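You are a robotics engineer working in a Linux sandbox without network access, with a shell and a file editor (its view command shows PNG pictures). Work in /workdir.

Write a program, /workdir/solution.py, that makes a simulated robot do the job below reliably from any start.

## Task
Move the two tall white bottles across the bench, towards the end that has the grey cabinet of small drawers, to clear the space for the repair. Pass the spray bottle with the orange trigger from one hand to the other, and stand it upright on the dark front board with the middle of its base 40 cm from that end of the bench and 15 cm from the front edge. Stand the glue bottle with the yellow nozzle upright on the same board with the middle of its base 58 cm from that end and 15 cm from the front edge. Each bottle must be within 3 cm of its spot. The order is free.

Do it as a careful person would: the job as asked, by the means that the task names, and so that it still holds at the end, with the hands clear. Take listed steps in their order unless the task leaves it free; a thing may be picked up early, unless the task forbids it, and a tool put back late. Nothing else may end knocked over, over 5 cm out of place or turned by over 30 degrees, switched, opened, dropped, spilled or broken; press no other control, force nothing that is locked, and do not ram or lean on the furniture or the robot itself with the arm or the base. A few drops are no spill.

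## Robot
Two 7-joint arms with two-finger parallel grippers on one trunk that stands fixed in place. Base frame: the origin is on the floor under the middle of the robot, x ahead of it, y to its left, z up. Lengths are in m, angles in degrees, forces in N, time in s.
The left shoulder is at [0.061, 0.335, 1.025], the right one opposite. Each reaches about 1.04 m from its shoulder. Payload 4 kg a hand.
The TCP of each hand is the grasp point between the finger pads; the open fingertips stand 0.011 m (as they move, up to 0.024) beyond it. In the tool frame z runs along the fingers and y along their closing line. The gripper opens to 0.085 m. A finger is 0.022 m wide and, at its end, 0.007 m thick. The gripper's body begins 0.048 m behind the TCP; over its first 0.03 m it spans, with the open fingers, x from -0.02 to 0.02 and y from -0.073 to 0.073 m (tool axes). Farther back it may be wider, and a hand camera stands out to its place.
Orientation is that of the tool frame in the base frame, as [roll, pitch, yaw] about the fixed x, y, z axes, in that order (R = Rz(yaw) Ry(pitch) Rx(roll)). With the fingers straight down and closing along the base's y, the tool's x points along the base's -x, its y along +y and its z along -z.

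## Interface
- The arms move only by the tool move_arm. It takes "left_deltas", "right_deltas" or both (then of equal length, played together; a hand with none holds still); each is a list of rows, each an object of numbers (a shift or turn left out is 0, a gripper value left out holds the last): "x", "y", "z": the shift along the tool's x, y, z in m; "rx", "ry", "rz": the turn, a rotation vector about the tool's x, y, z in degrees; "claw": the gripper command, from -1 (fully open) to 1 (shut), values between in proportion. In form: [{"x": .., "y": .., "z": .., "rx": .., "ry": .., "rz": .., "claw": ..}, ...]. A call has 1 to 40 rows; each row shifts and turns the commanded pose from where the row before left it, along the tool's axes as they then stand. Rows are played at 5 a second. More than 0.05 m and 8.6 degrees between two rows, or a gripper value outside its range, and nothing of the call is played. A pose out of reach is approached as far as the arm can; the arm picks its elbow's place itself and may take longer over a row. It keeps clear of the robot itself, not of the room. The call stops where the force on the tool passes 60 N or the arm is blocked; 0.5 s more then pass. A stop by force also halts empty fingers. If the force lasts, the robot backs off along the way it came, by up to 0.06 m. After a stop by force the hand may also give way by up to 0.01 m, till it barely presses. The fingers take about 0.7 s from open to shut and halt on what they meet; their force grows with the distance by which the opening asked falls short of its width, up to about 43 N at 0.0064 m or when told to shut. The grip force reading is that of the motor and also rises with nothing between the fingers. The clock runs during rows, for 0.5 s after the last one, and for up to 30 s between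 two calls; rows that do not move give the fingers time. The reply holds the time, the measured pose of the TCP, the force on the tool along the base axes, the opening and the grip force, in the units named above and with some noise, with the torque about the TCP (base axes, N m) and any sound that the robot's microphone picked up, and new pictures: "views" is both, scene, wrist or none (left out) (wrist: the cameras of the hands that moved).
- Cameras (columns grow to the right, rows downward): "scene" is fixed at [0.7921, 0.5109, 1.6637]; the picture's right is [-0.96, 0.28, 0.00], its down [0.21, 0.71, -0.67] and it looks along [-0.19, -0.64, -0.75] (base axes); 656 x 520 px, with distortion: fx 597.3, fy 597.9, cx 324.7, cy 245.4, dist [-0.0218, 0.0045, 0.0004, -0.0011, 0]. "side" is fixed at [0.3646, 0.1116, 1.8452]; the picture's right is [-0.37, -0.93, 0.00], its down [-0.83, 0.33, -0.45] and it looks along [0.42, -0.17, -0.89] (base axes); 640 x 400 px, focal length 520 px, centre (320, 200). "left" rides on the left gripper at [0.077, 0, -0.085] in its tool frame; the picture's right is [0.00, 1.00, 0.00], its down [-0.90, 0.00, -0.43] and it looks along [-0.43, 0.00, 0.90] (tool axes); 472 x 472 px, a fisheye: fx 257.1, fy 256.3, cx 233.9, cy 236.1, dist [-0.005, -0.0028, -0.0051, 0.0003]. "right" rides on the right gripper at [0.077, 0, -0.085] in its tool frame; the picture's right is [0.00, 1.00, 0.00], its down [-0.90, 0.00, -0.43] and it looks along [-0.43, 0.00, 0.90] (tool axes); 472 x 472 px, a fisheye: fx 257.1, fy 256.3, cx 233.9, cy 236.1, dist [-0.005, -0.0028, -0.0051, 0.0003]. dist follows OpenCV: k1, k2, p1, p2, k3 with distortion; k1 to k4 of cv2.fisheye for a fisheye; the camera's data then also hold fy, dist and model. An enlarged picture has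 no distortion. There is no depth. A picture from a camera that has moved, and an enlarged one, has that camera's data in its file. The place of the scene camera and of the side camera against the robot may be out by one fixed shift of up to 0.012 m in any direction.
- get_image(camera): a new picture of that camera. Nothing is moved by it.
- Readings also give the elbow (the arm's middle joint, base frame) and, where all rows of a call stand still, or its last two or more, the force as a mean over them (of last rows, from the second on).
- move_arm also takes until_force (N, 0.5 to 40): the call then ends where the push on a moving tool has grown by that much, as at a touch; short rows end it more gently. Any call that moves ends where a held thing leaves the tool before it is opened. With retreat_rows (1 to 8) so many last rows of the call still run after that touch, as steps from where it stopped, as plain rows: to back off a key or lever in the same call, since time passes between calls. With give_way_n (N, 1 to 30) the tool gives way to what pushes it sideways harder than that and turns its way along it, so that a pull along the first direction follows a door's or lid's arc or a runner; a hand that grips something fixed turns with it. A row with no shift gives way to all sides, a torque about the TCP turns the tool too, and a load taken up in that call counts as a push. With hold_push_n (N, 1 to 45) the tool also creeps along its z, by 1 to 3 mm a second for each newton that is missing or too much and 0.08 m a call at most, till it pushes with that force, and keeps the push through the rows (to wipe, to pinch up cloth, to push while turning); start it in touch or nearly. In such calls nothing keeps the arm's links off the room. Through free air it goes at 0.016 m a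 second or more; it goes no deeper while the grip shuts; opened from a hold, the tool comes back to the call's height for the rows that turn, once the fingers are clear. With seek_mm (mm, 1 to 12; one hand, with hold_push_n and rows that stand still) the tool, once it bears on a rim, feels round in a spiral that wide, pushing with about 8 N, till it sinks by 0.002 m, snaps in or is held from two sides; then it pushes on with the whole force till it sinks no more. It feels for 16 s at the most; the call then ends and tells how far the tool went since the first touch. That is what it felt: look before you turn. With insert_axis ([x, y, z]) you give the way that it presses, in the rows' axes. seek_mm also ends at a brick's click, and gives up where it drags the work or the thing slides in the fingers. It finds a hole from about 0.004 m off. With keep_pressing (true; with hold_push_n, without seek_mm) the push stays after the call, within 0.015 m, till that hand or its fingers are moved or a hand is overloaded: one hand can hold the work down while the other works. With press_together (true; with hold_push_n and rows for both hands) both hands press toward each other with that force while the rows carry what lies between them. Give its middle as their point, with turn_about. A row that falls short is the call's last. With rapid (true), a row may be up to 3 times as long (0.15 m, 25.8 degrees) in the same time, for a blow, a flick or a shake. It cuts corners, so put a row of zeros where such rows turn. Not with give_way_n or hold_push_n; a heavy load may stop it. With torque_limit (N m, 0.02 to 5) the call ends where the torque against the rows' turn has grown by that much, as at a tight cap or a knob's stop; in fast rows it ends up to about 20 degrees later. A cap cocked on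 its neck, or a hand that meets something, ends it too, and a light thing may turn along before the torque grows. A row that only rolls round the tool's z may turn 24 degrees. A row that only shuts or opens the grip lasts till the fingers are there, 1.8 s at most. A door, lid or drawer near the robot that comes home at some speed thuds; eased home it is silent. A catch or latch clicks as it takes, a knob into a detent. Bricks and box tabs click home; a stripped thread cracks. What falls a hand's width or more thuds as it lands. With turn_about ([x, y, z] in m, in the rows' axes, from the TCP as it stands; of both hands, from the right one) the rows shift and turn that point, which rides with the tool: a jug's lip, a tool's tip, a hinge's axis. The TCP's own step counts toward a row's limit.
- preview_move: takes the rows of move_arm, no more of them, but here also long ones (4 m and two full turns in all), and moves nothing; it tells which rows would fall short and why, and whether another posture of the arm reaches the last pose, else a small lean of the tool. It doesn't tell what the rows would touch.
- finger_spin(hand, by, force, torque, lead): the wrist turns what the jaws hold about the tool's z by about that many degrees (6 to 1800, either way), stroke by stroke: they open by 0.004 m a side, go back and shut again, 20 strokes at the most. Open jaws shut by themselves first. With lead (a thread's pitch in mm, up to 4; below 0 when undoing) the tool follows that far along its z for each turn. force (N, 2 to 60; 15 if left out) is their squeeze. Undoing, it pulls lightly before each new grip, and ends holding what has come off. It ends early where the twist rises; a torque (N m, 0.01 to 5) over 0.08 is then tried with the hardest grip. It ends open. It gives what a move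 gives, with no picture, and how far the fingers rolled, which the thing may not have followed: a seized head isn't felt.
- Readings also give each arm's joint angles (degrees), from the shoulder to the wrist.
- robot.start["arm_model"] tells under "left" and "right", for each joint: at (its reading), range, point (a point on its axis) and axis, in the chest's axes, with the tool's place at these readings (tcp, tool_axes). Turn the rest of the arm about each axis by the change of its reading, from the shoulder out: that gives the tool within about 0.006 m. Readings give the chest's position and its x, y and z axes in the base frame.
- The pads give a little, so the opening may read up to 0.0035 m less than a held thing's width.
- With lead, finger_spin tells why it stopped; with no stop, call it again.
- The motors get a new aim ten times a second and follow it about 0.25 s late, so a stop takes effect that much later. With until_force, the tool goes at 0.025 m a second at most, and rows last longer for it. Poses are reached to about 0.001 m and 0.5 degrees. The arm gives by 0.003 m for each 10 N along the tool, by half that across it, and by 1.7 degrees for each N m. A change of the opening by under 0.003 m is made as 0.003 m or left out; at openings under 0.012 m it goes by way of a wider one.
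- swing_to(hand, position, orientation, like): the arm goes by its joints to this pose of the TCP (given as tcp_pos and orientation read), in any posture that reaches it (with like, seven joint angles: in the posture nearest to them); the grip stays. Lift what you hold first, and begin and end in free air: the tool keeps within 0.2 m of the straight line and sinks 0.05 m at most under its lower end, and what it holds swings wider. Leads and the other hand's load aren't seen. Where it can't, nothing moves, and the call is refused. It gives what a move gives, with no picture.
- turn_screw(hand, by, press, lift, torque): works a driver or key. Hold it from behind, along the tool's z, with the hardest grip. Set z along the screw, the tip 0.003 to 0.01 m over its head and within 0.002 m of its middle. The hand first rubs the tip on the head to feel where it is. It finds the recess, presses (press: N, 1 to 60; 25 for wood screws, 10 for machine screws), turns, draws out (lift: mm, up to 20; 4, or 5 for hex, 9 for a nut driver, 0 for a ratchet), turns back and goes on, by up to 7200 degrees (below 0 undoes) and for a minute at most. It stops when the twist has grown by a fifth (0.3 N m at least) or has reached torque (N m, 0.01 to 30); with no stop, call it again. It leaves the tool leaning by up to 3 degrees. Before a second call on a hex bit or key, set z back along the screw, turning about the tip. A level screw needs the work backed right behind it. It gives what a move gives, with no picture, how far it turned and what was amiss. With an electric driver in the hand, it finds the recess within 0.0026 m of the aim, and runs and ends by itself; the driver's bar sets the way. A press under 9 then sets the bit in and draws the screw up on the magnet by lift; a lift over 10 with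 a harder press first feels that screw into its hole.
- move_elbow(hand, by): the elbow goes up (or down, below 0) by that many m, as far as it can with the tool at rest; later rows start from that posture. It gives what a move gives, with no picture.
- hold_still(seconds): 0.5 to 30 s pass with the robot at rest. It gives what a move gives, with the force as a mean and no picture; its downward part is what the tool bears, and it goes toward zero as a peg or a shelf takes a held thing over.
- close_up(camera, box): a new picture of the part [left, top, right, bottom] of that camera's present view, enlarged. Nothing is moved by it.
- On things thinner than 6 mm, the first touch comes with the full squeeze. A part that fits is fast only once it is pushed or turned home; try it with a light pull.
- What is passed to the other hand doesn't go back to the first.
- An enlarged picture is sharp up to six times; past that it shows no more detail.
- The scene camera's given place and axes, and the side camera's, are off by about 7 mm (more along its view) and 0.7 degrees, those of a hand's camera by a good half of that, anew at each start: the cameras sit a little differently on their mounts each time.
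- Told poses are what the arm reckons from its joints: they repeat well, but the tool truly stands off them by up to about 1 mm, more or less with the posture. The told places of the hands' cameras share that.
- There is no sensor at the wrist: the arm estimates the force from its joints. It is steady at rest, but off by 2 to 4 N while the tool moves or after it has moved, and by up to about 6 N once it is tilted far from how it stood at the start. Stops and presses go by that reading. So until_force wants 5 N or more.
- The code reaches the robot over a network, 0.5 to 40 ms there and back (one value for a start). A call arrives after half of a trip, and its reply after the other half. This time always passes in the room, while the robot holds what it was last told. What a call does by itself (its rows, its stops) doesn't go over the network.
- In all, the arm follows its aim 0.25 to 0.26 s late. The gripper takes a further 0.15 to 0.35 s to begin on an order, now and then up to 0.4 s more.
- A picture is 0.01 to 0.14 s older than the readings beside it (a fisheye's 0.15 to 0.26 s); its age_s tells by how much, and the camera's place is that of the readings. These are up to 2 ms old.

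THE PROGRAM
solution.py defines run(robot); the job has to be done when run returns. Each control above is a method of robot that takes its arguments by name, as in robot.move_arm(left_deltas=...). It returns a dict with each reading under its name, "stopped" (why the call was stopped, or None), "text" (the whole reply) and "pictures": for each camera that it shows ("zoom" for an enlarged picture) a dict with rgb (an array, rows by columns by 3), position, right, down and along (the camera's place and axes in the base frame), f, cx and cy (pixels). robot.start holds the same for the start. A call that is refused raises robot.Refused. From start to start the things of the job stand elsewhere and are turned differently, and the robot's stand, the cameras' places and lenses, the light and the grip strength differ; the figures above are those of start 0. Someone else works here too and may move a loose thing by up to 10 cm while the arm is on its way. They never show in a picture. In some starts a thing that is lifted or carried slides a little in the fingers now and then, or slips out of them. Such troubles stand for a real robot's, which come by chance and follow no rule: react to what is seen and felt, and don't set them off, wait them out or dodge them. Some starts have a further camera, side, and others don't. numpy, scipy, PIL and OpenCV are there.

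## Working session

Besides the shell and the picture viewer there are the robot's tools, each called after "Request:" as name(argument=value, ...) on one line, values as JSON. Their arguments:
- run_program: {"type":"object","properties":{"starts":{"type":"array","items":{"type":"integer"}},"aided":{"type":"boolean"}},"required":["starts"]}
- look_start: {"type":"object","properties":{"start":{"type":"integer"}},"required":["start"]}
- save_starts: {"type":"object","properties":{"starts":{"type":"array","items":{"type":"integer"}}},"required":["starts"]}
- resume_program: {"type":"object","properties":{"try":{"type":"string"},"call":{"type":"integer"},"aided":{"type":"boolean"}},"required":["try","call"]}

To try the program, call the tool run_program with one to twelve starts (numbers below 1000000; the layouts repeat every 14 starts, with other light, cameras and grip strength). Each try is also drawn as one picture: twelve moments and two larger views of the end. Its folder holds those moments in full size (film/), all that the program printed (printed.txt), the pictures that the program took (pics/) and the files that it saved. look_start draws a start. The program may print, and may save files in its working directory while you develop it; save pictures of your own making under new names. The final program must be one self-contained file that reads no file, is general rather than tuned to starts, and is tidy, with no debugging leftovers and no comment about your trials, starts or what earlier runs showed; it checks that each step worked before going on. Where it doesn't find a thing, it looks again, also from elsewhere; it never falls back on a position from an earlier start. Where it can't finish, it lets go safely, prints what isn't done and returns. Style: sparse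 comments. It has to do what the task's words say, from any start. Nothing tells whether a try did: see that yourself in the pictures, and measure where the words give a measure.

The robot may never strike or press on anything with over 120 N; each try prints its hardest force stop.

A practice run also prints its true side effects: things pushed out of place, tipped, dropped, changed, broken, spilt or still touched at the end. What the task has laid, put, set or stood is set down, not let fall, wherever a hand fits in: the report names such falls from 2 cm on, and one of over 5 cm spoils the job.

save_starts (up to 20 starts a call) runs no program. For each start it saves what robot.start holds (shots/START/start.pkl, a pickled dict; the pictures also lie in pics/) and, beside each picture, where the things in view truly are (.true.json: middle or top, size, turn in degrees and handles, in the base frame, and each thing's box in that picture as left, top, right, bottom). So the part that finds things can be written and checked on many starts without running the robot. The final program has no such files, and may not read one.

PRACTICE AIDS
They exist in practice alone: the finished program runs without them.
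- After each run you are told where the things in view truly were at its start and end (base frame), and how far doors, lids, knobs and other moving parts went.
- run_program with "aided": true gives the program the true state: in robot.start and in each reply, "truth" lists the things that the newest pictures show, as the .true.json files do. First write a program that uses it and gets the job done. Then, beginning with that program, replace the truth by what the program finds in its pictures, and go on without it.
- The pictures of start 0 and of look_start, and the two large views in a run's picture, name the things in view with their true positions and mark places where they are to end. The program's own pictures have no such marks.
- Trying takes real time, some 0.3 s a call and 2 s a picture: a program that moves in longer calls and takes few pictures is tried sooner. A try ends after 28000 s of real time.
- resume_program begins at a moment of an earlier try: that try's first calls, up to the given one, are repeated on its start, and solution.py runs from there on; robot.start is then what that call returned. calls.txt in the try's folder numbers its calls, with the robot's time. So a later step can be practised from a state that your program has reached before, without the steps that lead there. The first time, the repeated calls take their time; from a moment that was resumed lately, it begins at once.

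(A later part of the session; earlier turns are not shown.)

```bash
cd /workdir/dev && wc -l final.py && sed -n 1,480p final.py
```

```text
970 final.py
"""Moves the spray bottle (by way of both hands) and the glue bottle to their spots on the bench.

The bottles are found and followed by fitting their outlines to the pictures of the hand cameras.
"""
from dataclasses import dataclass, replace
from functools import partial
from itertools import product

import cv2
import numpy as np
from scipy.spatial import cKDTree
from scipy.spatial.transform import Rotation

BENCH_Z = 0.85
SPRAY_SPOT, GLUE_SPOT = (0.15, -0.40, 0), (0.15, -0.58, 0)  # from the front corner at the cabinet's end
SPOT_TOLERANCE = 0.018
FREE_DEPTH = 0.19  # tools and parts lie along the back of the board
CARRY_LIFT = 0.025
STAND_OFFS = (0.15, 0.075, 0.0)
WITHDRAWAL = 0.12
BELOW_TRIGGER = 0.176
ROUNDS = 30
FAST, SLOW, CREEP = 0.2, 0.06, 0.012
OPEN, LOOSE, SHUT = -1, -0.25, 1
UP = np.array([0.0, 0.0, 1.0])
WRIST, WRIST_REACH = -0.31 * UP, 0.705  # in the tool frame; from the shoulder, with the elbow still bent
WHITE, TINTED, LABEL = 0, 1, 2
FLOOR_GREY = np.array([0.48, 0.46, 0.42])


class Trouble(Exception):
    """A step did not work."""


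# ---------------------------------------------------------------- poses (4 x 4 matrices)

def pose(position=(0, 0, 0), rotation=np.eye(3)):
    T = np.eye(4)
    T[:3, :3], T[:3, 3] = rotation, position
    return T


def inverse(T):
    return pose(-T[:3, :3].T @ T[:3, 3], T[:3, :3].T)


def apply(T, points):
    return np.asarray(points) @ T[:3, :3].T + T[:3, 3]


def shifted(T, by):
    return pose(T[:3, 3] + by, T[:3, :3])


def backed(T, by):
    return shifted(T, -by * T[:3, 2])


def turn(vector):
    return Rotation.from_rotvec(vector, degrees=True).as_matrix()


def turn_between(A, B):
    return Rotation.from_matrix(A[:3, :3].T @ B[:3, :3]).as_rotvec(degrees=True)


def apart(A, B):
    return np.linalg.norm(B[:3, 3] - A[:3, 3])


def steps_between(A, B, metres, degrees):
    return int(max(apart(A, B) / metres, np.linalg.norm(turn_between(A, B)) / degrees)) + 1


def between(A, B, part):
    return pose(A[:3, 3] + part * (B - A)[:3, 3], A[:3, :3] @ turn(part * turn_between(A, B)))


def divided(way, metres=0.02, degrees=6):
    return [between(A, B, part) for A, B in zip(way, way[1:])
            for part in np.linspace(0, 1, steps_between(A, B, metres, degrees) + 1)[1:]]


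def aimed(position, yaw, pitch):
    """A hand pointing along yaw and downward by pitch, with its camera on top."""
    return pose(position, turn(yaw * UP) @ turn([0, pitch, 0]) @ [[0, 0, 1], [0, -1, 0], [1, 0, 0]])


def standing(place, yaw, lift=0.0):
    return pose([place[0], place[1], BENCH_Z + lift], turn(yaw * UP))


def bearing(vector):
    return np.degrees(np.arctan2(vector[1], vector[0]))


def tilt(T):
    return np.degrees(np.arccos(np.clip(T[2, 2], -1, 1)))


def unit(v):
    return v / (np.linalg.norm(v, axis=-1, keepdims=True) + 1e-12)


def ramp(x, low, high):
    return np.clip((x - low) / (high - low), 0, 1)


# ---------------------------------------------------------------- shapes

class BottleShape:
    """Stacks of rounded rings: (height, offset, half length, half thickness, squareness), in mm.

    The frame has its origin in the middle of the base, z up and x along the long side.
    """

    def __init__(self, parts, label, tinted_at, white_at, period):
        self.parts = [np.array(rings) * [1e-3, 1e-3, 1e-3, 1e-3, 1] for _, rings in parts]
        self.tinted_at, self.white_at = np.outer(tinted_at, UP) / 1000, np.outer(white_at, UP) / 1000
        self.period = period
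        centres, areas, paints, ends, sides = [], [], [], [], []
        for (paint, _), rings in zip(parts, self.parts):
            a = self._mesh(rings)
            b = np.roll(a, -1, 1)
            centre = (a[:-1] + a[1:] + b[:-1] + b[1:]) / 4
            face = sum(map(len, centres)) + np.arange(centre.size // 3).reshape(centre.shape[:2])
            centres.append(centre.reshape(-1, 3))
            areas.append(np.cross(b[1:] - a[:-1], a[1:] - b[:-1]).reshape(-1, 3) / 2)
            paints.append(np.full(face.size, paint))
            ends += [np.stack(pair, -2).reshape(-1, 2, 3) for pair in ((a[:-1], a[1:]), (a[1:-1], b[1:-1]))]
            sides += [np.dstack(pair).reshape(-1, 2) for pair in ((face, np.roll(face, 1, 1)), (face[:-1], face[1:]))]
        self.centres, self.areas, self.paints, self.ends, self.sides = map(
            np.concatenate, (centres, areas, paints, ends, sides))
        low, high, half_width = np.array(label) / 1000
        x, _, z = self.centres.T
        self.paints[(z > low) & (z < high) & (abs(x) < half_width)] = LABEL
        self.middle = UP * z.max() / 2
        self.cloud = self.centres[::7]
        self.tree = cKDTree(self.cloud)

    @staticmethod
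    def _mesh(rings):
        rows = [np.linspace(a, b, int((b[0] - a[0]) / 0.007) + 1, endpoint=False) for a, b in zip(rings, rings[1:])]
        shrink = np.array([[1, 1, k, k, 1] for k in (0.01, 0.5)])
        rows = np.vstack([rings[0] * shrink, *rows, rings[-1], rings[-1] * shrink[::-1]])
        z, offset, a, b, power = rows.T[..., None]
        angle = np.linspace(0, 2 * np.pi, 40, endpoint=False)
        c, s = np.cos(angle), np.sin(angle)
        r = (abs(c) ** power + abs(s) ** power) ** (-1 / power)
        return np.dstack(np.broadcast_arrays(offset + a * r * c, b * r * s, z))

    def contains(self, points):
        inside = np.zeros(points.shape[:-1], bool)
        height, side = points[..., 2], abs(points[..., 1])
        for rings in self.parts:
            near = (height > rings[0, 0]) & (height < rings[-1, 0]) & (side < rings[:, 3].max())
            x, y, z = points[near].T
            offset, a, b, power = (np.interp(z, rings[:, 0], column) for column in rings.T[1:])
            inside[near] |= abs((x - offset) / a) ** power + abs(y / b) ** power < 1
        return inside

    def distance(self, points):
        return self.tree.query(points, distance_upper_bound=0.06)[0].min()

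    def outline(self, eye):
        """The mesh edges that bound the shape as seen from eye: their ends, outward normals and paints."""
        front = ((eye - self.centres) * self.areas).sum(1) > 0
        rim = front[self.sides[:, 0]] != front[self.sides[:, 1]]
        faces = self.sides[rim]
        return self.ends[rim], unit(unit(self.areas[faces]).sum(1)), self.paints[faces].max(1)


SPRAY_SHAPE = BottleShape([  # body, collar, head, nozzle, trigger
    (WHITE, [(0, 0, 48.7, 25, 2.6), (7.5, 0, 53.7, 29.6, 2.5), (100, 0, 53.6, 29, 2.5), (117, 0, 48, 26, 2.4),
             (139.5, 0, 35.8, 21.5, 2.3), (160, 0, 24.5, 18.5, 2.2), (178, 0, 15.2, 15, 2), (190, 0, 13.5, 13.5, 2),
             (212, 0, 14, 14, 2)]),
    (TINTED, [(208, 0, 16.3, 16.3, 2), (226, 0, 16.2, 16.2, 2), (227, 0, 11, 11, 2), (240, 0, 11, 11, 2)]),
    (WHITE, [(229, 34.3, 4.5, 13, 5), (237, 27.4, 12.4, 13, 5), (239, 12.6, 26, 13, 5), (249, -4.2, 41, 14, 5),
             (264, -8, 37.3, 14, 5), (266, -11.7, 33, 13, 5), (269, -31, 12.3, 10.6, 5)]),
    (TINTED, [(251, -50, 8, 8, 5), (266, -50, 8, 8, 5)]),
    (TINTED, [(201, -41.4, 2.6, 6.5, 4), (218, -43.4, 3.8, 6.8, 4), (248, -36, 4.5, 6.8, 4)]),
], label=(12, 92, 50), tinted_at=(212, 221), white_at=(110, 135, 160, 190, 256), period=360)

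GLUE_SHAPE = BottleShape([  # body, cap with nozzle
    (WHITE, [(0, 0, 29, 17.5, 3), (5.5, 0, 33, 21, 2.9), (92, 0, 32.3, 21, 2.9), (101.5, 0, 30, 19.4, 2.8),
             (116, 0, 19.8, 15.7, 2.3), (127, 0, 13.7, 13.7, 2), (134, 0, 13.7, 13.7, 2)]),
    (TINTED, [(132, 0, 14.5, 14.5, 2), (147, 0, 14.5, 14.5, 2), (149, 0, 7.6, 7.6, 2), (174, 0, 3.2, 3.2, 2)]),
], label=(12, 76, 30), tinted_at=(139, 153), white_at=(85, 100, 112), period=180)


class HandShape:
    """The hand as boxes (low corner, high corner) in the tool frame."""

    BODY = np.array([[(-20, -73, -95), (20, 73, -48)], [(-40, -40, -330), (40, 40, -95)],
                     [(0, -25, -150), (100, 25, -88)], [(0, -48, -175), (75, 48, -140)],
                     [(-56, -20, -124), (0, 20, -86)]]) / 1000
    middle = -0.1 * UP

    def __init__(self, gap):
        y, tip = gap / 2, 0.024 - 0.013 * (gap / 0.085) ** 2
        finger = np.array([[(-0.012, y, tip - 0.045), (0.012, y + 0.014, tip)],
                           [(-0.02, y, -0.06), (0.02, y + 0.032, tip - 0.04)]])
        self.boxes = np.concatenate([self.BODY, finger, np.sort(finger * [1, -1, 1], 1)])

    def _distances(self, points):
        p = points[:, None]
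        return np.linalg.norm(p - np.clip(p, self.boxes[:, 0], self.boxes[:, 1]), axis=2).min(1)

    def contains(self, points):
        inside = (points[..., 2] < 0.025) & (abs(points[..., 1]) < 0.075) & (abs(points[..., 0]) < 0.1)
        inside[inside] = self._distances(points[inside]) == 0
        return inside

    def distance(self, points):
        return self._distances(points).min()


def finger_outline():
    """Short pieces of the open gripper's inner outline, as its camera sees it, in the tool frame."""
    pad = np.array([(9.5, 48.6, 10.5), (9, 42.6, 10.5), (-11, 42.6, 10.5), (-11, 42.6, -26.5)])
    palm = np.array([(4.5, 16.4, -48.7), (4.5, 16.4, -45.7), (4.5, 9, -45.7), (4.5, 0, -47.9)])
    cuts = [np.linspace(a, b, 2 + int(np.linalg.norm(b - a) / step)) / 1000
            for line, step in ((pad, 3), (palm, 1)) for a, b in zip(line, line[1:])]
    half = np.concatenate([np.stack([cut[:-1], cut[1:]], 1) for cut in cuts])
    return np.concatenate([half, half[:, ::-1] * [1, -1, 1]])


# ---------------------------------------------------------------- pictures

def sample(image, pixels):
    flat = pixels.reshape(-1, 2).astype(np.float32)
    grid = np.resize(flat, (len(flat) // 1000 + 1, 1000, 2))
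    values = cv2.remap(image, grid, None, cv2.INTER_LINEAR)
    return values.reshape(-1, *image.shape[2:])[:len(flat)].reshape(pixels.shape[:-1] + image.shape[2:])


class View:
    """A hand camera's fisheye picture; solids are the (shape, pose) pairs that may hide something in it."""

    def __init__(self, picture, gains, offset=0.0, solids=()):
        self.picture, self.solids = picture, solids
        self.eye = np.asarray(picture["position"], float) + offset
        self.axes = np.array([picture["right"], picture["down"], picture["along"]], float)
        self.rgb = cv2.GaussianBlur(np.float32(picture["rgb"] * gains), (0, 0), 0.6)
        hue, saturation, value = cv2.split(cv2.cvtColor(self.rgb, cv2.COLOR_RGB2HSV))
        self.pale = self.rgb.min(2)
        self.white = ramp(saturation, 0.4, 0.25) * ramp(self.pale, 0.12, 0.26)
        self.tinted = (ramp(hue, 16, 23) * ramp(hue, 72, 62)
                       * ramp(saturation, 0.38, 0.56) * ramp(saturation * value, 0.1, 0.2))

    def project(self, points):
        x, y, z = np.moveaxis((points - self.eye) @ self.axes.T, -1, 0)
        lens, r = self.picture, np.hypot(x, y) + 1e-9
        angle = np.arctan2(r, z)
        scale = angle * np.polyval([*lens["dist"][3::-1], 1], angle ** 2) / r
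        pixels = np.stack([lens["cx"] + lens["f"] * x * scale, lens["cy"] + lens["fy"] * y * scale], -1)
        return np.where(angle[..., None] < 1.04, pixels, -1e4)

    def frames(self, pixels):
        return ((pixels > 1) & (pixels < np.array(self.pale.shape[::-1]) - 2)).all(-1)

    def sees(self, points, solids):
        seen = self.frames(self.project(points))
        rays, lengths = unit(self.eye - points), np.linalg.norm(self.eye - points, axis=1)
        for shape, T in [*self.solids, *solids]:
            towards = apply(T, shape.middle) - points
            near = seen & (np.linalg.norm(np.cross(towards, rays), axis=1) < 0.15)
            steps = (towards * rays).sum(1)[near, None] + np.linspace(-0.14, 0.14, 40)
            steps = np.clip(steps, 0.002, lengths[near, None] - 0.03)
            probes = points[near, None] + rays[near, None] * steps[..., None]
            seen[near] = ~shape.contains(apply(inverse(T), probes)).any(1)
        return seen

    def outline(self, shape, T, solids):
        ends, outward, paints = shape.outline(apply(inverse(T), self.eye))
        ends, outward = apply(T, ends), outward @ T[:3, :3].T
        seen = self.sees(ends.mean(1) + 0.001 * outward, [(shape, T), *solids])
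        seen &= self.frames(self.project(ends)).all(1)
        return ends[seen], outward[seen], paints[seen]

    def edges(self, pixels, normals, paints, offsets):
        """How much it looks as if each paint ends at these offsets (pixels) along its outward normal."""
        half = np.maximum(1.0, offsets[:, 1:2] - offsets[:, :1])
        inner, outer = (pixels[:, None] + normals[:, None] * (offsets + d)[..., None] for d in (-half, half))
        pale_in, pale_out = sample(self.pale, inner), sample(self.pale, outer)
        change = sample(self.rgb, inner) - sample(self.rgb, outer)
        strength = np.choose(paints[:, None], [
            (pale_in - pale_out) / (0.35 + 0.4 * pale_in),
            (change @ [1.2, 0.8, -2.0]) * sample(self.tinted, inner - normals[:, None]),
            abs(change).max(-1)])
        return np.tanh(2 * np.maximum(strength, 0)) * self.frames(outer)

    def match(self, ends, outward, paints, spread):
        """Matches model edges to picture edges within about spread (m).

        Gives for each: its pixel shift per metre of motion, the shift it asks for, a weight, its length and support.
        """
        points = ends.mean(1)
        pixels = self.project(points)
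        slope = np.stack([self.project(points + d) - pixels for d in 1e-7 * np.eye(3)], -1) / 1e-7
        along = np.einsum("nij,nj->ni", slope, ends[:, 1] - ends[:, 0])
        normals = unit(along[:, ::-1] * [1, -1])
        normals *= np.sign(np.einsum("ni,nij,nj->n", normals, slope, outward))[:, None]
        gain = np.einsum("ni,nij->nj", normals, slope)
        sigma = np.hypot(spread * np.linalg.norm(gain, axis=1), 1.0)
        steps = np.linspace(-2.5, 2.5, 31)
        strength = self.edges(pixels, normals, paints, sigma[:, None] * steps)
        belief = strength ** 3 * np.exp(-steps ** 2 / 2)
        miss = sigma * (belief @ steps) / (belief.sum(1) + 1e-9)
        length = np.linalg.norm(along, axis=1)
        weight = length * belief.max(1) / (belief.max(1) + 0.02) / sigma ** 2
        return gain, miss, weight, length, ramp((strength * np.exp(-steps ** 2 / 6)).max(1), 0.05, 0.3)

    def agreement(self, shape, T, solids):
        """How well the picture bears out the shape at this pose (0 to 1), and how much that counts."""
        points, areas = apply(T, shape.centres[::3]), shape.areas[::3] @ T[:3, :3].T
        paints, size = shape.paints[::3], np.maximum((unit(self.eye - points) * areas).sum(1), 0)
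        shown = size.copy()
        shown[size > 0] *= self.sees((points + 0.001 * unit(areas))[size > 0], [(shape, T), *solids])
        outline = self.outline(shape, T, solids)
        if shown.sum() <= 0.3 * size.sum() or len(outline[0]) < 10:
            return 0.0, 0.0
        *_, length, support = self.match(*outline, 0.001)
        marks = [np.average(support, weights=length * np.where(outline[2] == LABEL, 0.2, 1))]
        for paint, image in ((WHITE, self.white), (TINTED, self.tinted)):
            own = paints == paint
            if shown[own].sum() > 0.2 * size[own].sum():
                marks.append(np.average(sample(image, self.project(points[own])), weights=shown[own]))
        return np.prod(marks), shown.sum() / size.sum() * np.sqrt(length.sum())


def find_camera_offset(views, hand):
    """How far a camera sits off its told place (tool axes), judged by its own fingers; None if they don't show."""
    slopes = np.array([np.dstack(np.gradient(np.sqrt(view.rgb.mean(2)))) for view in views])
    field = (slopes / np.hypot(np.linalg.norm(slopes, axis=-1, keepdims=True), 0.03)).mean(0)
    best = np.zeros(3)
    for step, count, blur in ((0.002, 10, 2.0), (0.0007, 4, 1.0), (0.0002, 4, 0.7)):
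        offsets = best + step * np.array(list(product(range(-count, count + 1), repeat=3)))
        ends = views[-1].project(apply(hand, finger_outline() - offsets[:, None, None]))
        found = sample(cv2.GaussianBlur(field, (0, 0), blur), ends.mean(2))
        score = (found * unit(ends[:, :, 1] - ends[:, :, 0]) * [1, -1]).sum(-1).mean(1)
        best = offsets[score.argmax()]
    return best if score.max() > 0.2 else None


def darkening(view, points, direction):
    """How much darker the picture gets across these points, as from the floor onto the board (-1 to 1)."""
    before, after = (view.project(points + d * direction) for d in (-0.003, 0.003))
    ratio = (sample(view.pale, before) + 0.04) / (sample(view.pale, after) + 0.04)
    return np.tanh(np.log(ratio)) * view.frames(before) * view.frames(after)


def find_corner(view):
    """The bench's frame: origin at its front left corner, x towards the back. None if no corner shows."""
    best, best_score = None, 0.12
    for yaw in range(-10, 11):
        frame = standing(view.eye, yaw)
        grid = apply(frame, np.mgrid[-0.3:0.35:0.003, -0.45:0.4:0.003, 0:1][..., 0].transpose(1, 2, 0))
        front = cv2.blur(darkening(view, grid, frame[:3, 0]), (100, 1), anchor=(99, 0))
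        end = cv2.blur(darkening(view, grid, -frame[:3, 1]), (1, 35), anchor=(0, 0))
        score = np.maximum(front, 0) * end
        if score.max() > best_score:
            best, best_score = standing(grid.reshape(-1, 3)[score.argmax()], yaw), score.max()
    return best


def align_with_edge(bench, view):
    """Turns the bench's frame so that its front edge also fits a picture taken farther along it."""
    middle = apply(inverse(bench), view.eye)[1]
    edge = np.outer(middle + np.linspace(-0.15, 0.15, 100), [0, 1, 0])
    frames = [bench @ pose(rotation=turn(yaw * UP)) for yaw in np.arange(-2.5, 2.5, 0.05)]
    scores = [darkening(view, apply(frame, edge), frame[:3, 0]).mean() for frame in frames]
    return frames[np.argmax(scores)] if max(scores) > 0.4 else bench


# How freely a bottle's pose may change in a fit: shifts (m) and turns (rad) about the base axes.
ON_BOARD = np.array([0.02, 0.02, 1e-6, 1e-6, 1e-6, 0.5])
IN_HAND = np.array([0.01, 0.01, 0.01, 0.08, 0.08, 0.15])
ROUGH, FINE = (8, 6, 4, 3), (2, 2, 1.5, 1, 1, 0.7)
PLAUSIBLE, CONVINCING = 0.35, 0.62


@dataclass
class Sighting:
    pose: np.ndarray = None
    credit: float = 0.0
    distance: float = np.inf


def best_of(sightings):
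    return max(sightings, key=lambda sighting: sighting.credit, default=Sighting())


@dataclass
class Search:
    """Looks for one shape in pictures taken at one time."""

    views: list
    shape: BottleShape
    solids: list

    def fit(self, T, freedom, spreads):
        """Pulls the outline onto the pictures' edges, looking for them within ever smaller spreads (mm)."""
        for spread in spreads:
            middle = apply(T, self.shape.middle)
            H, g = np.diag(20 / freedom ** 2), np.zeros(6)
            for view in self.views:
                ends, outward, paints = view.outline(self.shape, T, self.solids)
                if len(ends):
                    gain, miss, weight, *_ = view.match(ends, outward, paints, spread / 1000)
                    J = np.hstack([gain, np.cross(ends.mean(1) - middle, gain)])
                    H += J.T @ (J * weight[:, None])
                    g += J.T @ (miss * weight)
            step = 1.3 * np.linalg.solve(H, g)
            T = pose(middle + step[:3], turn(np.degrees(step[3:]))) @ pose(-middle) @ T
        marks, weights = np.array([view.agreement(self.shape, T, self.solids) for view in self.views]).T
        distances = [np.linalg.norm(view.eye - apply(T, self.shape.middle)) for view in self.views]
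        return Sighting(T, marks @ weights / max(weights.sum(), 9), np.where(weights, distances, np.inf).min())

    def among(self, guesses, freedom):
        return self.fit(best_of(self.fit(T, freedom, ROUGH) for T in guesses).pose, freedom, FINE)

    def across(self, bench):
        """Tries the places on the bench where a tinted collar shows over a white body at the right heights."""
        grid = apply(bench, np.mgrid[0:0.42:0.005, -1.7:0:0.005, 0:1].reshape(3, -1).T)
        score = sum(sample(view.tinted, view.project(grid[:, None] + self.shape.tinted_at)).mean(1)
                    * sample(view.white, view.project(grid[:, None] + self.shape.white_at)).mean(1) ** 2
                    for view in self.views)
        found = []
        while score.max() > 0.15 and len(found) < 6 and best_of(found).credit < 0.7:
            place = grid[score.argmax()]
            score[np.linalg.norm(grid - place, axis=1) < 0.03] = 0
            found.append(self.among([standing(place, yaw) for yaw in range(0, self.shape.period, 30)], ON_BOARD))
        return best_of(found)


# ---------------------------------------------------------------- arms and bottles

class Arm:
    def __init__(self, robot, readings, side, posture, over_edge, watch, lookouts, parking):
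        self.robot, self.readings, self.side = robot, readings, side
        self.posture, self.over_edge, self.watch, self.lookouts = posture, over_edge, watch, lookouts
        self.parking = parking
        self.shoulder = np.add(readings["chest position"], readings["arm_model"][side]["point"][1])
        self.inward = -np.sign(self.shoulder[1])
        self.first_picture = readings["pictures"][side]
        self.gains = FLOOR_GREY / np.percentile(np.maximum(self.first_picture["rgb"], 1), 80, axis=(0, 1))
        self.camera_offset = np.zeros(3)
        self.engaged = False
        self.dead_ends = []

    @property
    def pose(self):
        rotation = Rotation.from_euler("xyz", self.readings[f"{self.side}_orientation"], degrees=True)
        return pose(self.readings[f"{self.side}_tcp_pos"], rotation.as_matrix())

    @property
    def gap(self):
        return self.readings[f"{self.side}_finger_gap"]

    def call(self, control, **arguments):
        try:
            reply = getattr(self.robot, control)(**arguments)
        except self.robot.Refused as refusal:
            raise Trouble(f"{control} was refused: {refusal}") from refusal
        self.readings.update(reply)
        return reply

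    def rows(self, poses):
        steps = [[*apply(inverse(A), B[:3, 3]), *turn_between(A, B)] for A, B in zip([self.pose, *poses], poses)]
        return {f"{self.side}_deltas": [dict(zip(("x", "y", "z", "rx", "ry", "rz"), map(float, s))) for s in steps]}

    def suits(self, hand, most=85):
        """Whether this heading keeps the arm off the back of the bench, and a level wrist from rolling over."""
        least = self.inward * bearing(hand[:3, 3] - self.shoulder) + 20 if hand[2, 2] > -0.1 else -15
        return least <= self.inward * bearing(hand[:, 2]) <= most

    def reaches(self, poses):
        if max(np.linalg.norm(apply(T, WRIST) - self.shoulder) for T in poses) > WRIST_REACH:
            return False
```

```bash
cd /workdir/dev && sed -n 480,1000p final.py
```

```text
            return False
        return "every row is in reach" in self.call("preview_move", **self.rows(poses))["text"]

    def glide(self, target, speed, **limits):
        """Moves straight with a soft start and end, and lets the arm settle; gives why it stopped, if it did."""
        count = min(40, max(3, steps_between(self.pose, target, speed / 8, 4.5)))
        parts = (1 - np.cos(np.linspace(0, np.pi, count + 1)[1:])) / 2
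        rows = self.rows([between(self.pose, target, part) for part in parts])
        stopped = self.call("move_arm", **rows, **limits)["stopped"]
        for _ in range(3):
            if not stopped and not limits and steps_between(self.pose, target, 0.004, 2) > 1:
                self.call("hold_still", seconds=0.6)
        return stopped

    def move(self, target, speed=FAST):
        for T in divided([self.pose, target], 0.9, 160):
            stopped = self.glide(T, speed)
            if stopped or steps_between(self.pose, T, 0.012, 5) > 1:
                raise Trouble(f"the {self.side} hand did not arrive: {stopped or 'it fell short'}")

    def swing(self, target):
        angles = Rotation.from_matrix(target[:3, :3]).as_euler("xyz", degrees=True)
        self.call("swing_to", hand=self.side, position=target[:3, 3].tolist(), orientation=angles.tolist(),
                  like=self.posture)

    def claw(self, command):
        self.call("move_arm", **{f"{self.side}_deltas": [{"claw": command}]})

    def open(self):
        for _ in range(3):
            if self.gap > 0.08:
                return
            self.claw(OPEN)
        raise Trouble(f"the {self.side} hand did not open")

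    def withdraw(self):
        self.engaged = False
        if self.pose[2, 2] > 0.03:  # fingers that point up have to dip under the spray head's tail
            self.glide(shifted(self.pose, -0.004 * UP), SLOW)
        self.move(backed(self.pose, WITHDRAWAL), 2 * SLOW)

    def picture(self):
        return self.call("get_image", camera=self.side)["pictures"][self.side]

    def view(self, picture, solids=()):
        return View(picture, self.gains, self.pose[:3, :3] @ self.camera_offset, solids)

    def distance(self, T, points):
        """From these points to the open hand, the wrist and the forearm, with the hand at T."""
        wrist = apply(T, WRIST)
        forearm = min(np.linalg.norm(points - wrist - along * unit(self.shoulder - wrist), axis=1).min() - radius
                      for along, radius in ((0, 0.06), (0.08, 0.07), (0.16, 0.09)))
        return min(forearm, HandShape(0.085).distance(apply(inverse(T), points)))


@dataclass
class Grip:
    height: float
    pitch: float
    short: float  # of the bottle's axis
    gaps: tuple
    sides: tuple  # headings of the hand against the bottle's x
    slants: tuple  # what may be added to them, best first
    slack: float  # how far the heading may be out

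    def hand(self, bottle_pose, yaw):
        return aimed(apply(bottle_pose, self.height * UP) - self.short * turn(yaw * UP)[:, 0], yaw, self.pitch)


# The heavy spray bottle always hangs from above its centre of mass. Its neck is taken aslant, clear of
# trigger and tail, with the fingers tilted up under the collar; that leaves the shoulder for the other hand.
SPRAY_NECK = Grip(0.194, -4, 0.002, (0.025, 0.036), (140,), (0, 10, -8, 20, 30), slack=6)
SPRAY_SHOULDER = Grip(0.15, 0, 0.002, (0.033, 0.056), (0, 180), (0, 10, -10, 20, -20), slack=12)
GLUE_BODY = Grip(0.065, 20, 0.003, (0.035, 0.058), (0, 180), (0, 10, -10, 20, -20, 30, -30, 40, -40), slack=16)
# Where a bottle is round, it can be taken from any side.
SPRAY_THROAT = Grip(0.178, 0, 0.002, (0.024, 0.052), (0,), (0, 12, -12, 24, -24, 36, -36, 48, -48), slack=180)
GLUE_THROAT = replace(SPRAY_THROAT, height=0.134, pitch=10)


@dataclass(eq=False)
class Bottle:
    name: str
    shape: BottleShape
    last_grip: Grip
    round_grip: Grip
    handy_yaw: float
    spot: tuple
    needs_pass: bool
    pose: np.ndarray = None
    seen: bool = False
    seen_from: float = np.inf
    holder: Arm = None
    grip: Grip = None
    in_hand: np.ndarray = None

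    @property
    def place(self):
        return self.pose[:3, 3]

    @property
    def yaw(self):
        return bearing(self.pose[:, 0])

    @property
    def lift(self):
        return self.place[2] - BENCH_Z

    def locate(self, search, bench, wanted):
        """Finds the standing bottle. Unless it is wanted, only a convincing sight changes what is known of it."""
        found = Sighting()
        if self.pose is not None:
            found = search.fit(standing(self.place, self.yaw), ON_BOARD, ROUGH + FINE)
        if found.credit < CONVINCING and (wanted or found.distance < 0.5):
            found = best_of([found, search.across(bench)])
        if found.credit < (PLAUSIBLE if wanted else CONVINCING):
            self.seen = self.seen and not wanted
            return
        self.seen = True
        # A look from afar overrules a near one only where they differ by more than its own error.
        if found.distance < 1.3 * self.seen_from:
            self.pose, self.seen_from = found.pose, min(found.distance, self.seen_from)
        elif apart(found.pose, self.pose) > found.distance ** 2 / 9:
            self.pose, self.seen_from = found.pose, found.distance

    def follow(self, search):
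        """Finds the held bottle, which may have slid down, along the fingers or round them."""
        hand = self.holder.pose
        self.pose = hand @ self.in_hand
        sunk = [shifted(self.pose, -part * self.lift * UP) for part in (0, 1)]
        found = search.among(sunk, IN_HAND)
        if found.credit < CONVINCING:
            slides = [slide for sign in (1, -1) for slide in (
                pose(0.02 * sign * UP), pose(rotation=turn([15 * sign, 0, 0])), pose(rotation=turn([0, 15 * sign, 0])))]
            slid = [hand @ slide @ inverse(hand) @ T for T in sunk for slide in slides]
            found = best_of([found, search.among(slid, IN_HAND)])
        self.seen, self.seen_from = found.credit > PLAUSIBLE, np.inf
        if self.seen:
            self.pose, self.in_hand = found.pose, inverse(hand) @ found.pose

    def check_hold(self):
        low, high = self.grip.gaps
        crept = apply(self.in_hand, self.grip.height * UP)[2] - self.grip.short
        if not (self.seen and low < self.holder.gap < high):
            raise Trouble(f"the {self.name} is no longer properly in the {self.holder.side} hand")
        if self.lift < 0.008 or tilt(self.pose) > 12 or not -0.014 < crept < 0.011:
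            raise Trouble(f"the {self.name} has slid in the {self.holder.side} hand")


# ---------------------------------------------------------------- the job

class Job:
    def __init__(self, robot):
        readings = dict(robot.start)
        self.left = Arm(robot, readings, "left", posture=[-30, 20, 0, 60, 0, 80, 20],
                        over_edge=aimed((0.6, 0.55, 1.22), 0, 70), watch=aimed((0.56, 0.42, 1.17), -45, 22),
                        lookouts=[aimed((0.6, 0.1, 1.25), -35, 45), aimed((0.6, 0.35, 1.25), 0, 45)],
                        parking=(-55, -45, -30, -15))
        self.right = Arm(robot, readings, "right", posture=[-60, 45, -55, 110, 0, 25, 50],
                         over_edge=aimed((0.6, -0.45, 1.24), 10, 65), watch=aimed((0.56, -0.46, 1.2), 38, 22),
                         lookouts=[aimed((0.6, -0.15, 1.25), 20, 45), aimed((0.6, -0.5, 1.25), 0, 45)],
                         parking=(35, 50, 20))
        self.arms = (self.left, self.right)
        self.spray = Bottle("spray bottle", SPRAY_SHAPE, SPRAY_SHOULDER, SPRAY_THROAT,
                            handy_yaw=-90, spot=SPRAY_SPOT, needs_pass=True)
        self.glue = Bottle("glue bottle", GLUE_SHAPE, GLUE_BODY, GLUE_THROAT,
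                           handy_yaw=35, spot=GLUE_SPOT, needs_pass=False)
        self.bottles = (self.spray, self.glue)
        self.bench = None

    # ------------------------------------------------------------ looking

    def others(self, bottle):
        return [other for other in self.bottles if other is not bottle and other.pose is not None]

    def edge_views(self, arm):
        """Looks down past the bench's front edge from a few places, calibrating the camera against the floor."""
        try:
            arm.swing(arm.over_edge)
        except Trouble:
            arm.move(arm.over_edge)
        pictures = [arm.first_picture]
        for shift in ((0, 0, 0), (-0.06, -0.1, 0.04), (0.03, 0.1, 0)):
            if any(shift):
                arm.glide(shifted(arm.over_edge, shift), FAST)
            pictures.append(arm.picture())
            offset = find_camera_offset([View(picture, arm.gains) for picture in pictures], arm.pose)
            if offset is not None:
                arm.camera_offset = offset
                yield arm.view(pictures[-1])
        raise Trouble(f"the {arm.side} camera did not make out its fingers and the bench's edge")

    def find_bench(self):
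        for arm in self.arms:
            arm.open()
            arm.glide(shifted(arm.pose, (arm.over_edge - arm.pose)[2, 3] * UP), FAST)
        corner = next(corner for corner in map(find_corner, self.edge_views(self.left)) if corner is not None)
        self.bench = align_with_edge(corner, next(self.edge_views(self.right)))

    def observe(self, *wanted):
        hands = [(HandShape(arm.gap), arm.pose) for arm in self.arms]
        views = [arm.view(arm.picture(), hands) for arm in self.arms]
        for bottle in sorted(self.bottles, key=lambda bottle: bottle.holder is None):
            search = Search(views, bottle.shape, [(b.shape, b.pose) for b in self.others(bottle) if b.seen])
            if bottle.holder:
                bottle.follow(search)
            else:
                bottle.locate(search, self.bench, bottle in wanted)

    def survey(self):
        """Takes the hands clear and finds both bottles, from further places if need be."""
        for places in zip(*([arm.watch, *arm.lookouts] for arm in self.arms)):
            for arm, place in zip(self.arms, places):
                self.travel(arm, place)
            self.observe(*self.bottles)
            if all(bottle.seen for bottle in self.bottles):
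                return

    def is_done(self, bottle):
        return (bottle.seen and not bottle.holder and not bottle.needs_pass
                and np.linalg.norm(bottle.place - apply(self.bench, bottle.spot)) < SPOT_TOLERANCE)

    # ------------------------------------------------------------ planning

    def clearance(self, arm, poses, bottle=None, in_hand=None):
        """The least room at these hand poses to all bottles but the given one, which is carried if in_hand is given."""
        room = np.inf
        for other, T in product(self.others(bottle), poses):
            points = apply(other.pose, other.shape.cloud)
            room = min(room, arm.distance(T, points))
            if in_hand is not None:
                room = min(room, bottle.shape.distance(apply(inverse(T @ in_hand), points)))
        return room

    def empty_way(self, arm, target):
        """Poses that take an empty hand to the target, over the bottles if they are in its way; or None."""
        start = arm.pose
        over_start, over_target = (shifted(T, max(0, BENCH_Z + 0.37 - T[2, 3]) * UP) for T in (start, target))
        ways = [[*stops, target] for stops in ([], [over_start], [over_target], [over_start, over_target])]
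        enough = min(0.04, self.clearance(arm, [start, target]) - 0.003)
        rooms = [min(enough, self.clearance(arm, divided([start, *way]))) for way in ways]
        for room, way in sorted(zip(rooms, ways), key=lambda option: -option[0]):
            if room >= min(enough, 0.012) and arm.reaches(way):
                return way
        return None

    def route(self, arm, bottle, in_hand, start, end):
        """Hand poses that carry a bottle low over the free part of the board, round the other one; or None."""
        first, last, *rest = (apply(inverse(self.bench), T[:3, 3])
                              for T in (start @ in_hand, end @ in_hand, *(b.pose for b in self.others(bottle))))
        stretches = [[first[1]]]
        for _, along, _ in rest:
            before, after = along + np.sign(last[1] - first[1]) * np.array([-0.13, 0.13])
            stretches += [[after], [first[1], after], [before, after]]
        early_turn = 1 - 30 / max(30, np.linalg.norm(turn_between(start, end)))
        under_way = pose(start[:3, 3], between(start, end, early_turn)[:3, :3])
        best, best_score = None, -np.inf
        for depth, stretch in [(FREE_DEPTH, []), *product(np.arange(0.18, 0.025, -0.01), stretches)]:
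            if first[0] > FREE_DEPTH and (not stretch or abs(stretch[0] - first[1]) > 0.05):
                continue
            corners = [shifted(under_way, self.bench[:3, :2] @ ((depth, along) - first[:2])) for along in stretch]
            way = [start, *corners, end]
            cost = 0.01 * sum(map(apart, way, way[1:])) + 1e-4 * len(way)
            room = min(0.03, depth - 0.01)
            if room - cost > best_score:
                room = min(room, self.clearance(arm, divided(way), bottle, in_hand))
                if room > 0.012 and room - cost > best_score:
                    best, best_score = way, room - cost
        return best

    def grasps(self, bottle, grip, arms):
        """The arms and hand poses with which the standing bottle can be taken, best first."""
        for least, slant, side, arm in product((0.03, 0.015), grip.slants, grip.sides, arms):
            hand = grip.hand(bottle.pose, bottle.yaw + side + slant)
            way = [backed(hand, STAND_OFFS[0]), hand]
            if (arm.suits(hand) and self.clearance(arm, [way[0], *divided(way)], bottle) > least
                    and arm.reaches([*way, shifted(hand, (0.015, 0, CARRY_LIFT))]) and self.empty_way(arm, way[0])):
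                yield arm, hand

    def way_to(self, place, arm, bottle, in_hand, start, turns=()):
        for least, angle in product((0.03, 0.015), turns or np.subtract(arm.parking, bearing(start[:, 2]))):
            turned = pose(rotation=turn(angle * UP)) @ start
            end = shifted(turned, (place - (turned @ in_hand)[:3, 3]) * [1, 1, 0])
            away = backed(end, WITHDRAWAL)
            if self.clearance(arm, [away, *divided([away, end])], bottle) > least:
                way = self.route(arm, bottle, in_hand, start, end)
                if way and arm.reaches([*way, shifted(end, -CARRY_LIFT * UP), away]):
                    return way
        return None

    def way_to_meeting(self, arm, bottle, in_hand, start):
        """A way to a place over the board, between the arms, where the left hand can take the bottle over."""
        for across, depth, heading in product((0.1, 0.15, 0.2, 0.25, 0.3, 0.35), (0.13, 0.1, 0.07), (72, 64, 80)):
            along = apply(inverse(self.bench), (start[0, 3], across, 0))[1]
            end = aimed(apply(self.bench, (depth, along, start[2, 3] - BENCH_Z)), heading, SPRAY_NECK.pitch)
            away = backed(end, WITHDRAWAL)
            if (self.clearance(arm, divided([end, away]), bottle) > 0.025
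                    and self.clearance(arm, [end], bottle, in_hand) > 0.05):
                way = self.route(arm, bottle, in_hand, start, end)
                if way and arm.reaches([*way, away]) and self.taking_hand(end @ in_hand) is not None:
                    return way
        return None

    def taking_hand(self, spray_pose, least=0.025, slants=(0,)):
        """The left hand's pose for the pass: square on, or the bottle twists loose as the right hand lets go."""
        for slant in slants:
            hand = SPRAY_SHOULDER.hand(spray_pose, bearing(spray_pose[:, 0]) + slant)
            way = [backed(hand, STAND_OFFS[0]), hand]
            if (self.left.suits(hand, most=95)
                    and self.clearance(self.left, divided(way), self.spray) > least and self.left.reaches(way)):
                return hand
        return None

    # ------------------------------------------------------------ moving

    def travel(self, arm, target):
        if steps_between(arm.pose, target, 0.003, 1) > 1:
            way = self.empty_way(arm, target)
            if not way:
                raise Trouble(f"the {arm.side} hand has no clear way")
            for T in way:
                arm.move(T)

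    def close_on(self, arm, bottle, grip, hand):
        """Comes up to the bottle in stages, looking again after each, and shuts the fingers on it."""
        first_seen = bottle.pose
        self.travel(arm, backed(hand, STAND_OFFS[0]))
        for stand_off in STAND_OFFS:
            if stand_off < STAND_OFFS[0]:
                arm.engaged = True
                arm.move(backed(hand, stand_off), 2 * SLOW)
            self.observe(bottle)
            aim, hand = hand, grip.hand(bottle.pose, bearing(hand[:, 2]))
            turned = abs(turn_between(first_seen, bottle.pose)[2])
            if (not bottle.seen or apart(aim, hand) > 0.012 + stand_off / 10
                    or grip.slack < turned < bottle.shape.period - grip.slack):
                raise Trouble(f"the {bottle.name} is not where the {arm.side} hand was going")
            if self.clearance(arm, divided([arm.pose, hand]), bottle) < 0.008:
                raise Trouble(f"the way to the {bottle.name} is no longer clear")
            if bottle.holder:
                bottle.check_hold()
            if apart(aim, hand) > 0.003 + stand_off / 20:
                arm.move(backed(hand, stand_off), SLOW)
        arm.claw(SHUT)
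        if not grip.gaps[0] < arm.gap < grip.gaps[1]:
            raise Trouble(f"the {arm.side} hand did not get hold of the {bottle.name}")
        bottle.holder, bottle.grip, bottle.in_hand = arm, grip, inverse(arm.pose) @ bottle.pose

    def fetch(self, bottle, grip, arms, plan):
        """Picks the bottle up and carries it as planned. Gives False, with nothing moved, if there is no way."""
        for arm, hand in self.grasps(bottle, grip, arms):
            lifted = shifted(hand, CARRY_LIFT * UP)
            if (all(steps_between(lifted, T, 0.012, 5) > 1 for T in arm.dead_ends)
                    and plan(arm, bottle, inverse(hand) @ bottle.pose, lifted)):
                self.close_on(arm, bottle, grip, hand)
                arm.move(shifted(arm.pose, CARRY_LIFT * UP), SLOW)
                self.observe()
                bottle.check_hold()
                self.carry(bottle, plan)
                return True
        return False

    def carry(self, bottle, plan):
        """Goes in short legs and checks the hold and the way ahead after each."""
        arm = bottle.holder
        way = plan(arm, bottle, bottle.in_hand, arm.pose)
        if not way:
            arm.dead_ends.append(arm.pose)
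            raise Trouble(f"there is no clear way to carry the {bottle.name}")
        for T in divided(way, 0.06, 20):
            if self.clearance(arm, divided([arm.pose, T]), bottle, bottle.in_hand) < 0.006:
                raise Trouble(f"the way of the {bottle.name} is no longer clear")
            arm.move(T, SLOW)
            self.observe()
            bottle.check_hold()

    def pass_over(self):
        if self.taking_hand(self.spray.pose, 0.012, slants=(0, 4, -4)) is None:
            self.carry(self.spray, self.way_to_meeting)
        hand = self.taking_hand(self.spray.pose, 0.012, slants=(0, 4, -4, 8, -8))
        if hand is None:
            raise Trouble("the left hand cannot get at the spray bottle")
        self.close_on(self.left, self.spray, SPRAY_SHOULDER, hand)
        self.right.open()
        self.observe()
        self.spray.needs_pass = not (self.spray.seen and self.spray.lift > 0.005)
        self.right.withdraw()
        self.observe()
        self.spray.check_hold()
        self.spray.needs_pass = False

    def set_down(self, bottle, place):
        """Rights the bottle, lowers it till the board bears it, lets go and backs off."""
        arm, lean = bottle.holder, max(tilt(bottle.pose), 3)
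        upright = standing(place, bottle.yaw)
        righted, eased = (between(bottle.pose, upright, angle / lean)[:3, :3] for angle in (lean - 3, min(lean - 3, 8)))
        down = pose(upright[:3, 3], righted) @ inverse(bottle.in_hand)
        down[:3, :3] = eased @ bottle.in_hand[:3, :3].T  # beyond that, the bottle turns between the pads
        arm.glide(shifted(down, np.clip(bottle.lift, 0.003, 0.01) * UP), SLOW / 2, until_force=12)
        drop = (arm.pose - down)[2, 3]
        for _ in range(3):
            touched = arm.glide(shifted(arm.pose, -np.clip(drop + 0.004, 0, 0.02) * UP), CREEP, until_force=9)
            self.observe()
            drop = bottle.lift
            if drop < (0.008 if touched else 0.003):
                break
        too_high = arm.pose[2, 3] - BENCH_Z - BELOW_TRIGGER
        if too_high > 0:  # opening fingers could catch behind the trigger
            too_deep = max(0, 0.005 - apply(bottle.in_hand, BELOW_TRIGGER * UP)[2])
            arm.claw(LOOSE)
            arm.glide(shifted(backed(arm.pose, too_deep), -too_high * UP), SLOW / 2, until_force=9)
        arm.open()
        bottle.holder = None
        arm.withdraw()
        self.observe(bottle)

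    def let_go(self):
        """Frees both hands, standing a bottle that is still held on the board below it."""
        for bottle in self.bottles:
            if bottle.holder and bottle.holder.gap < 0.004:
                bottle.holder = None
        for arm in self.arms:
            if all(bottle.holder is not arm for bottle in self.bottles):
                if arm.gap >= 0.004:
                    arm.open()
                if arm.engaged:
                    arm.withdraw()
                arm.open()
        for bottle in self.bottles:
            if bottle.holder:
                self.observe()
                self.set_down(bottle, bottle.place)

    def bring(self, bottle):
        spot = apply(self.bench, bottle.spot)
        to_spot = partial(self.way_to, spot)
        if bottle.needs_pass:
            if not self.fetch(bottle, SPRAY_NECK, [self.right], self.way_to_meeting):
                return False
            self.pass_over()
            self.carry(bottle, to_spot)
        else:
            arms = [self.left] if bottle is self.spray else [self.right, self.left]
            if not self.fetch(bottle, bottle.last_grip, arms, to_spot):
                return False
        self.set_down(bottle, spot)
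        return True

    def make_handier(self, bottle):
        """Stands a bottle that can't be brought as it is in the middle of the board, turned a better way."""
        half = bottle.shape.period / 2
        change = np.clip((bottle.handy_yaw - bottle.yaw + half) % (2 * half) - half, -45, 45)
        depth, along, _ = apply(inverse(self.bench), bottle.place)
        if abs(change) < 15 and abs(depth - 0.14) < 0.03:
            return False
        place = apply(self.bench, (0.14, along, 0))
        arm = self.left if bottle is self.spray and not bottle.needs_pass else self.right
        first = (bearing(bottle.place - arm.shoulder) + 90 * arm.inward - change) / 2
        plan = partial(self.way_to, place, turns=(change, change / 2))
        if not self.fetch(bottle, replace(bottle.round_grip, sides=(first - bottle.yaw,)), [arm], plan):
            return False
        self.set_down(bottle, place)
        return True

    def advance(self):
        to_do = [bottle for bottle in self.bottles if bottle.seen and not self.is_done(bottle)]
        return any(step(bottle) for step, bottle in product((self.bring, self.make_handier), to_do))

    def work(self):
        self.find_bench()
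        for rounds_left in reversed(range(ROUNDS)):
            try:
                self.let_go()
                self.survey()
                if not (rounds_left and self.advance()):
                    return
            except Trouble as trouble:
                print(f"Setback: {trouble}.")


def run(robot):
    job = Job(robot)
    try:
        job.work()
    except Trouble as trouble:
        print(f"Stopping: {trouble}.")
    for bottle in job.bottles:
        if job.is_done(bottle):
            print(f"Done: the {bottle.name} stands on its spot.")
        else:
            unpassed = " and has not been passed from hand to hand" if bottle.needs_pass else ""
            print(f"Not done: the {bottle.name} is not seen standing on its spot{unpassed}.")
```

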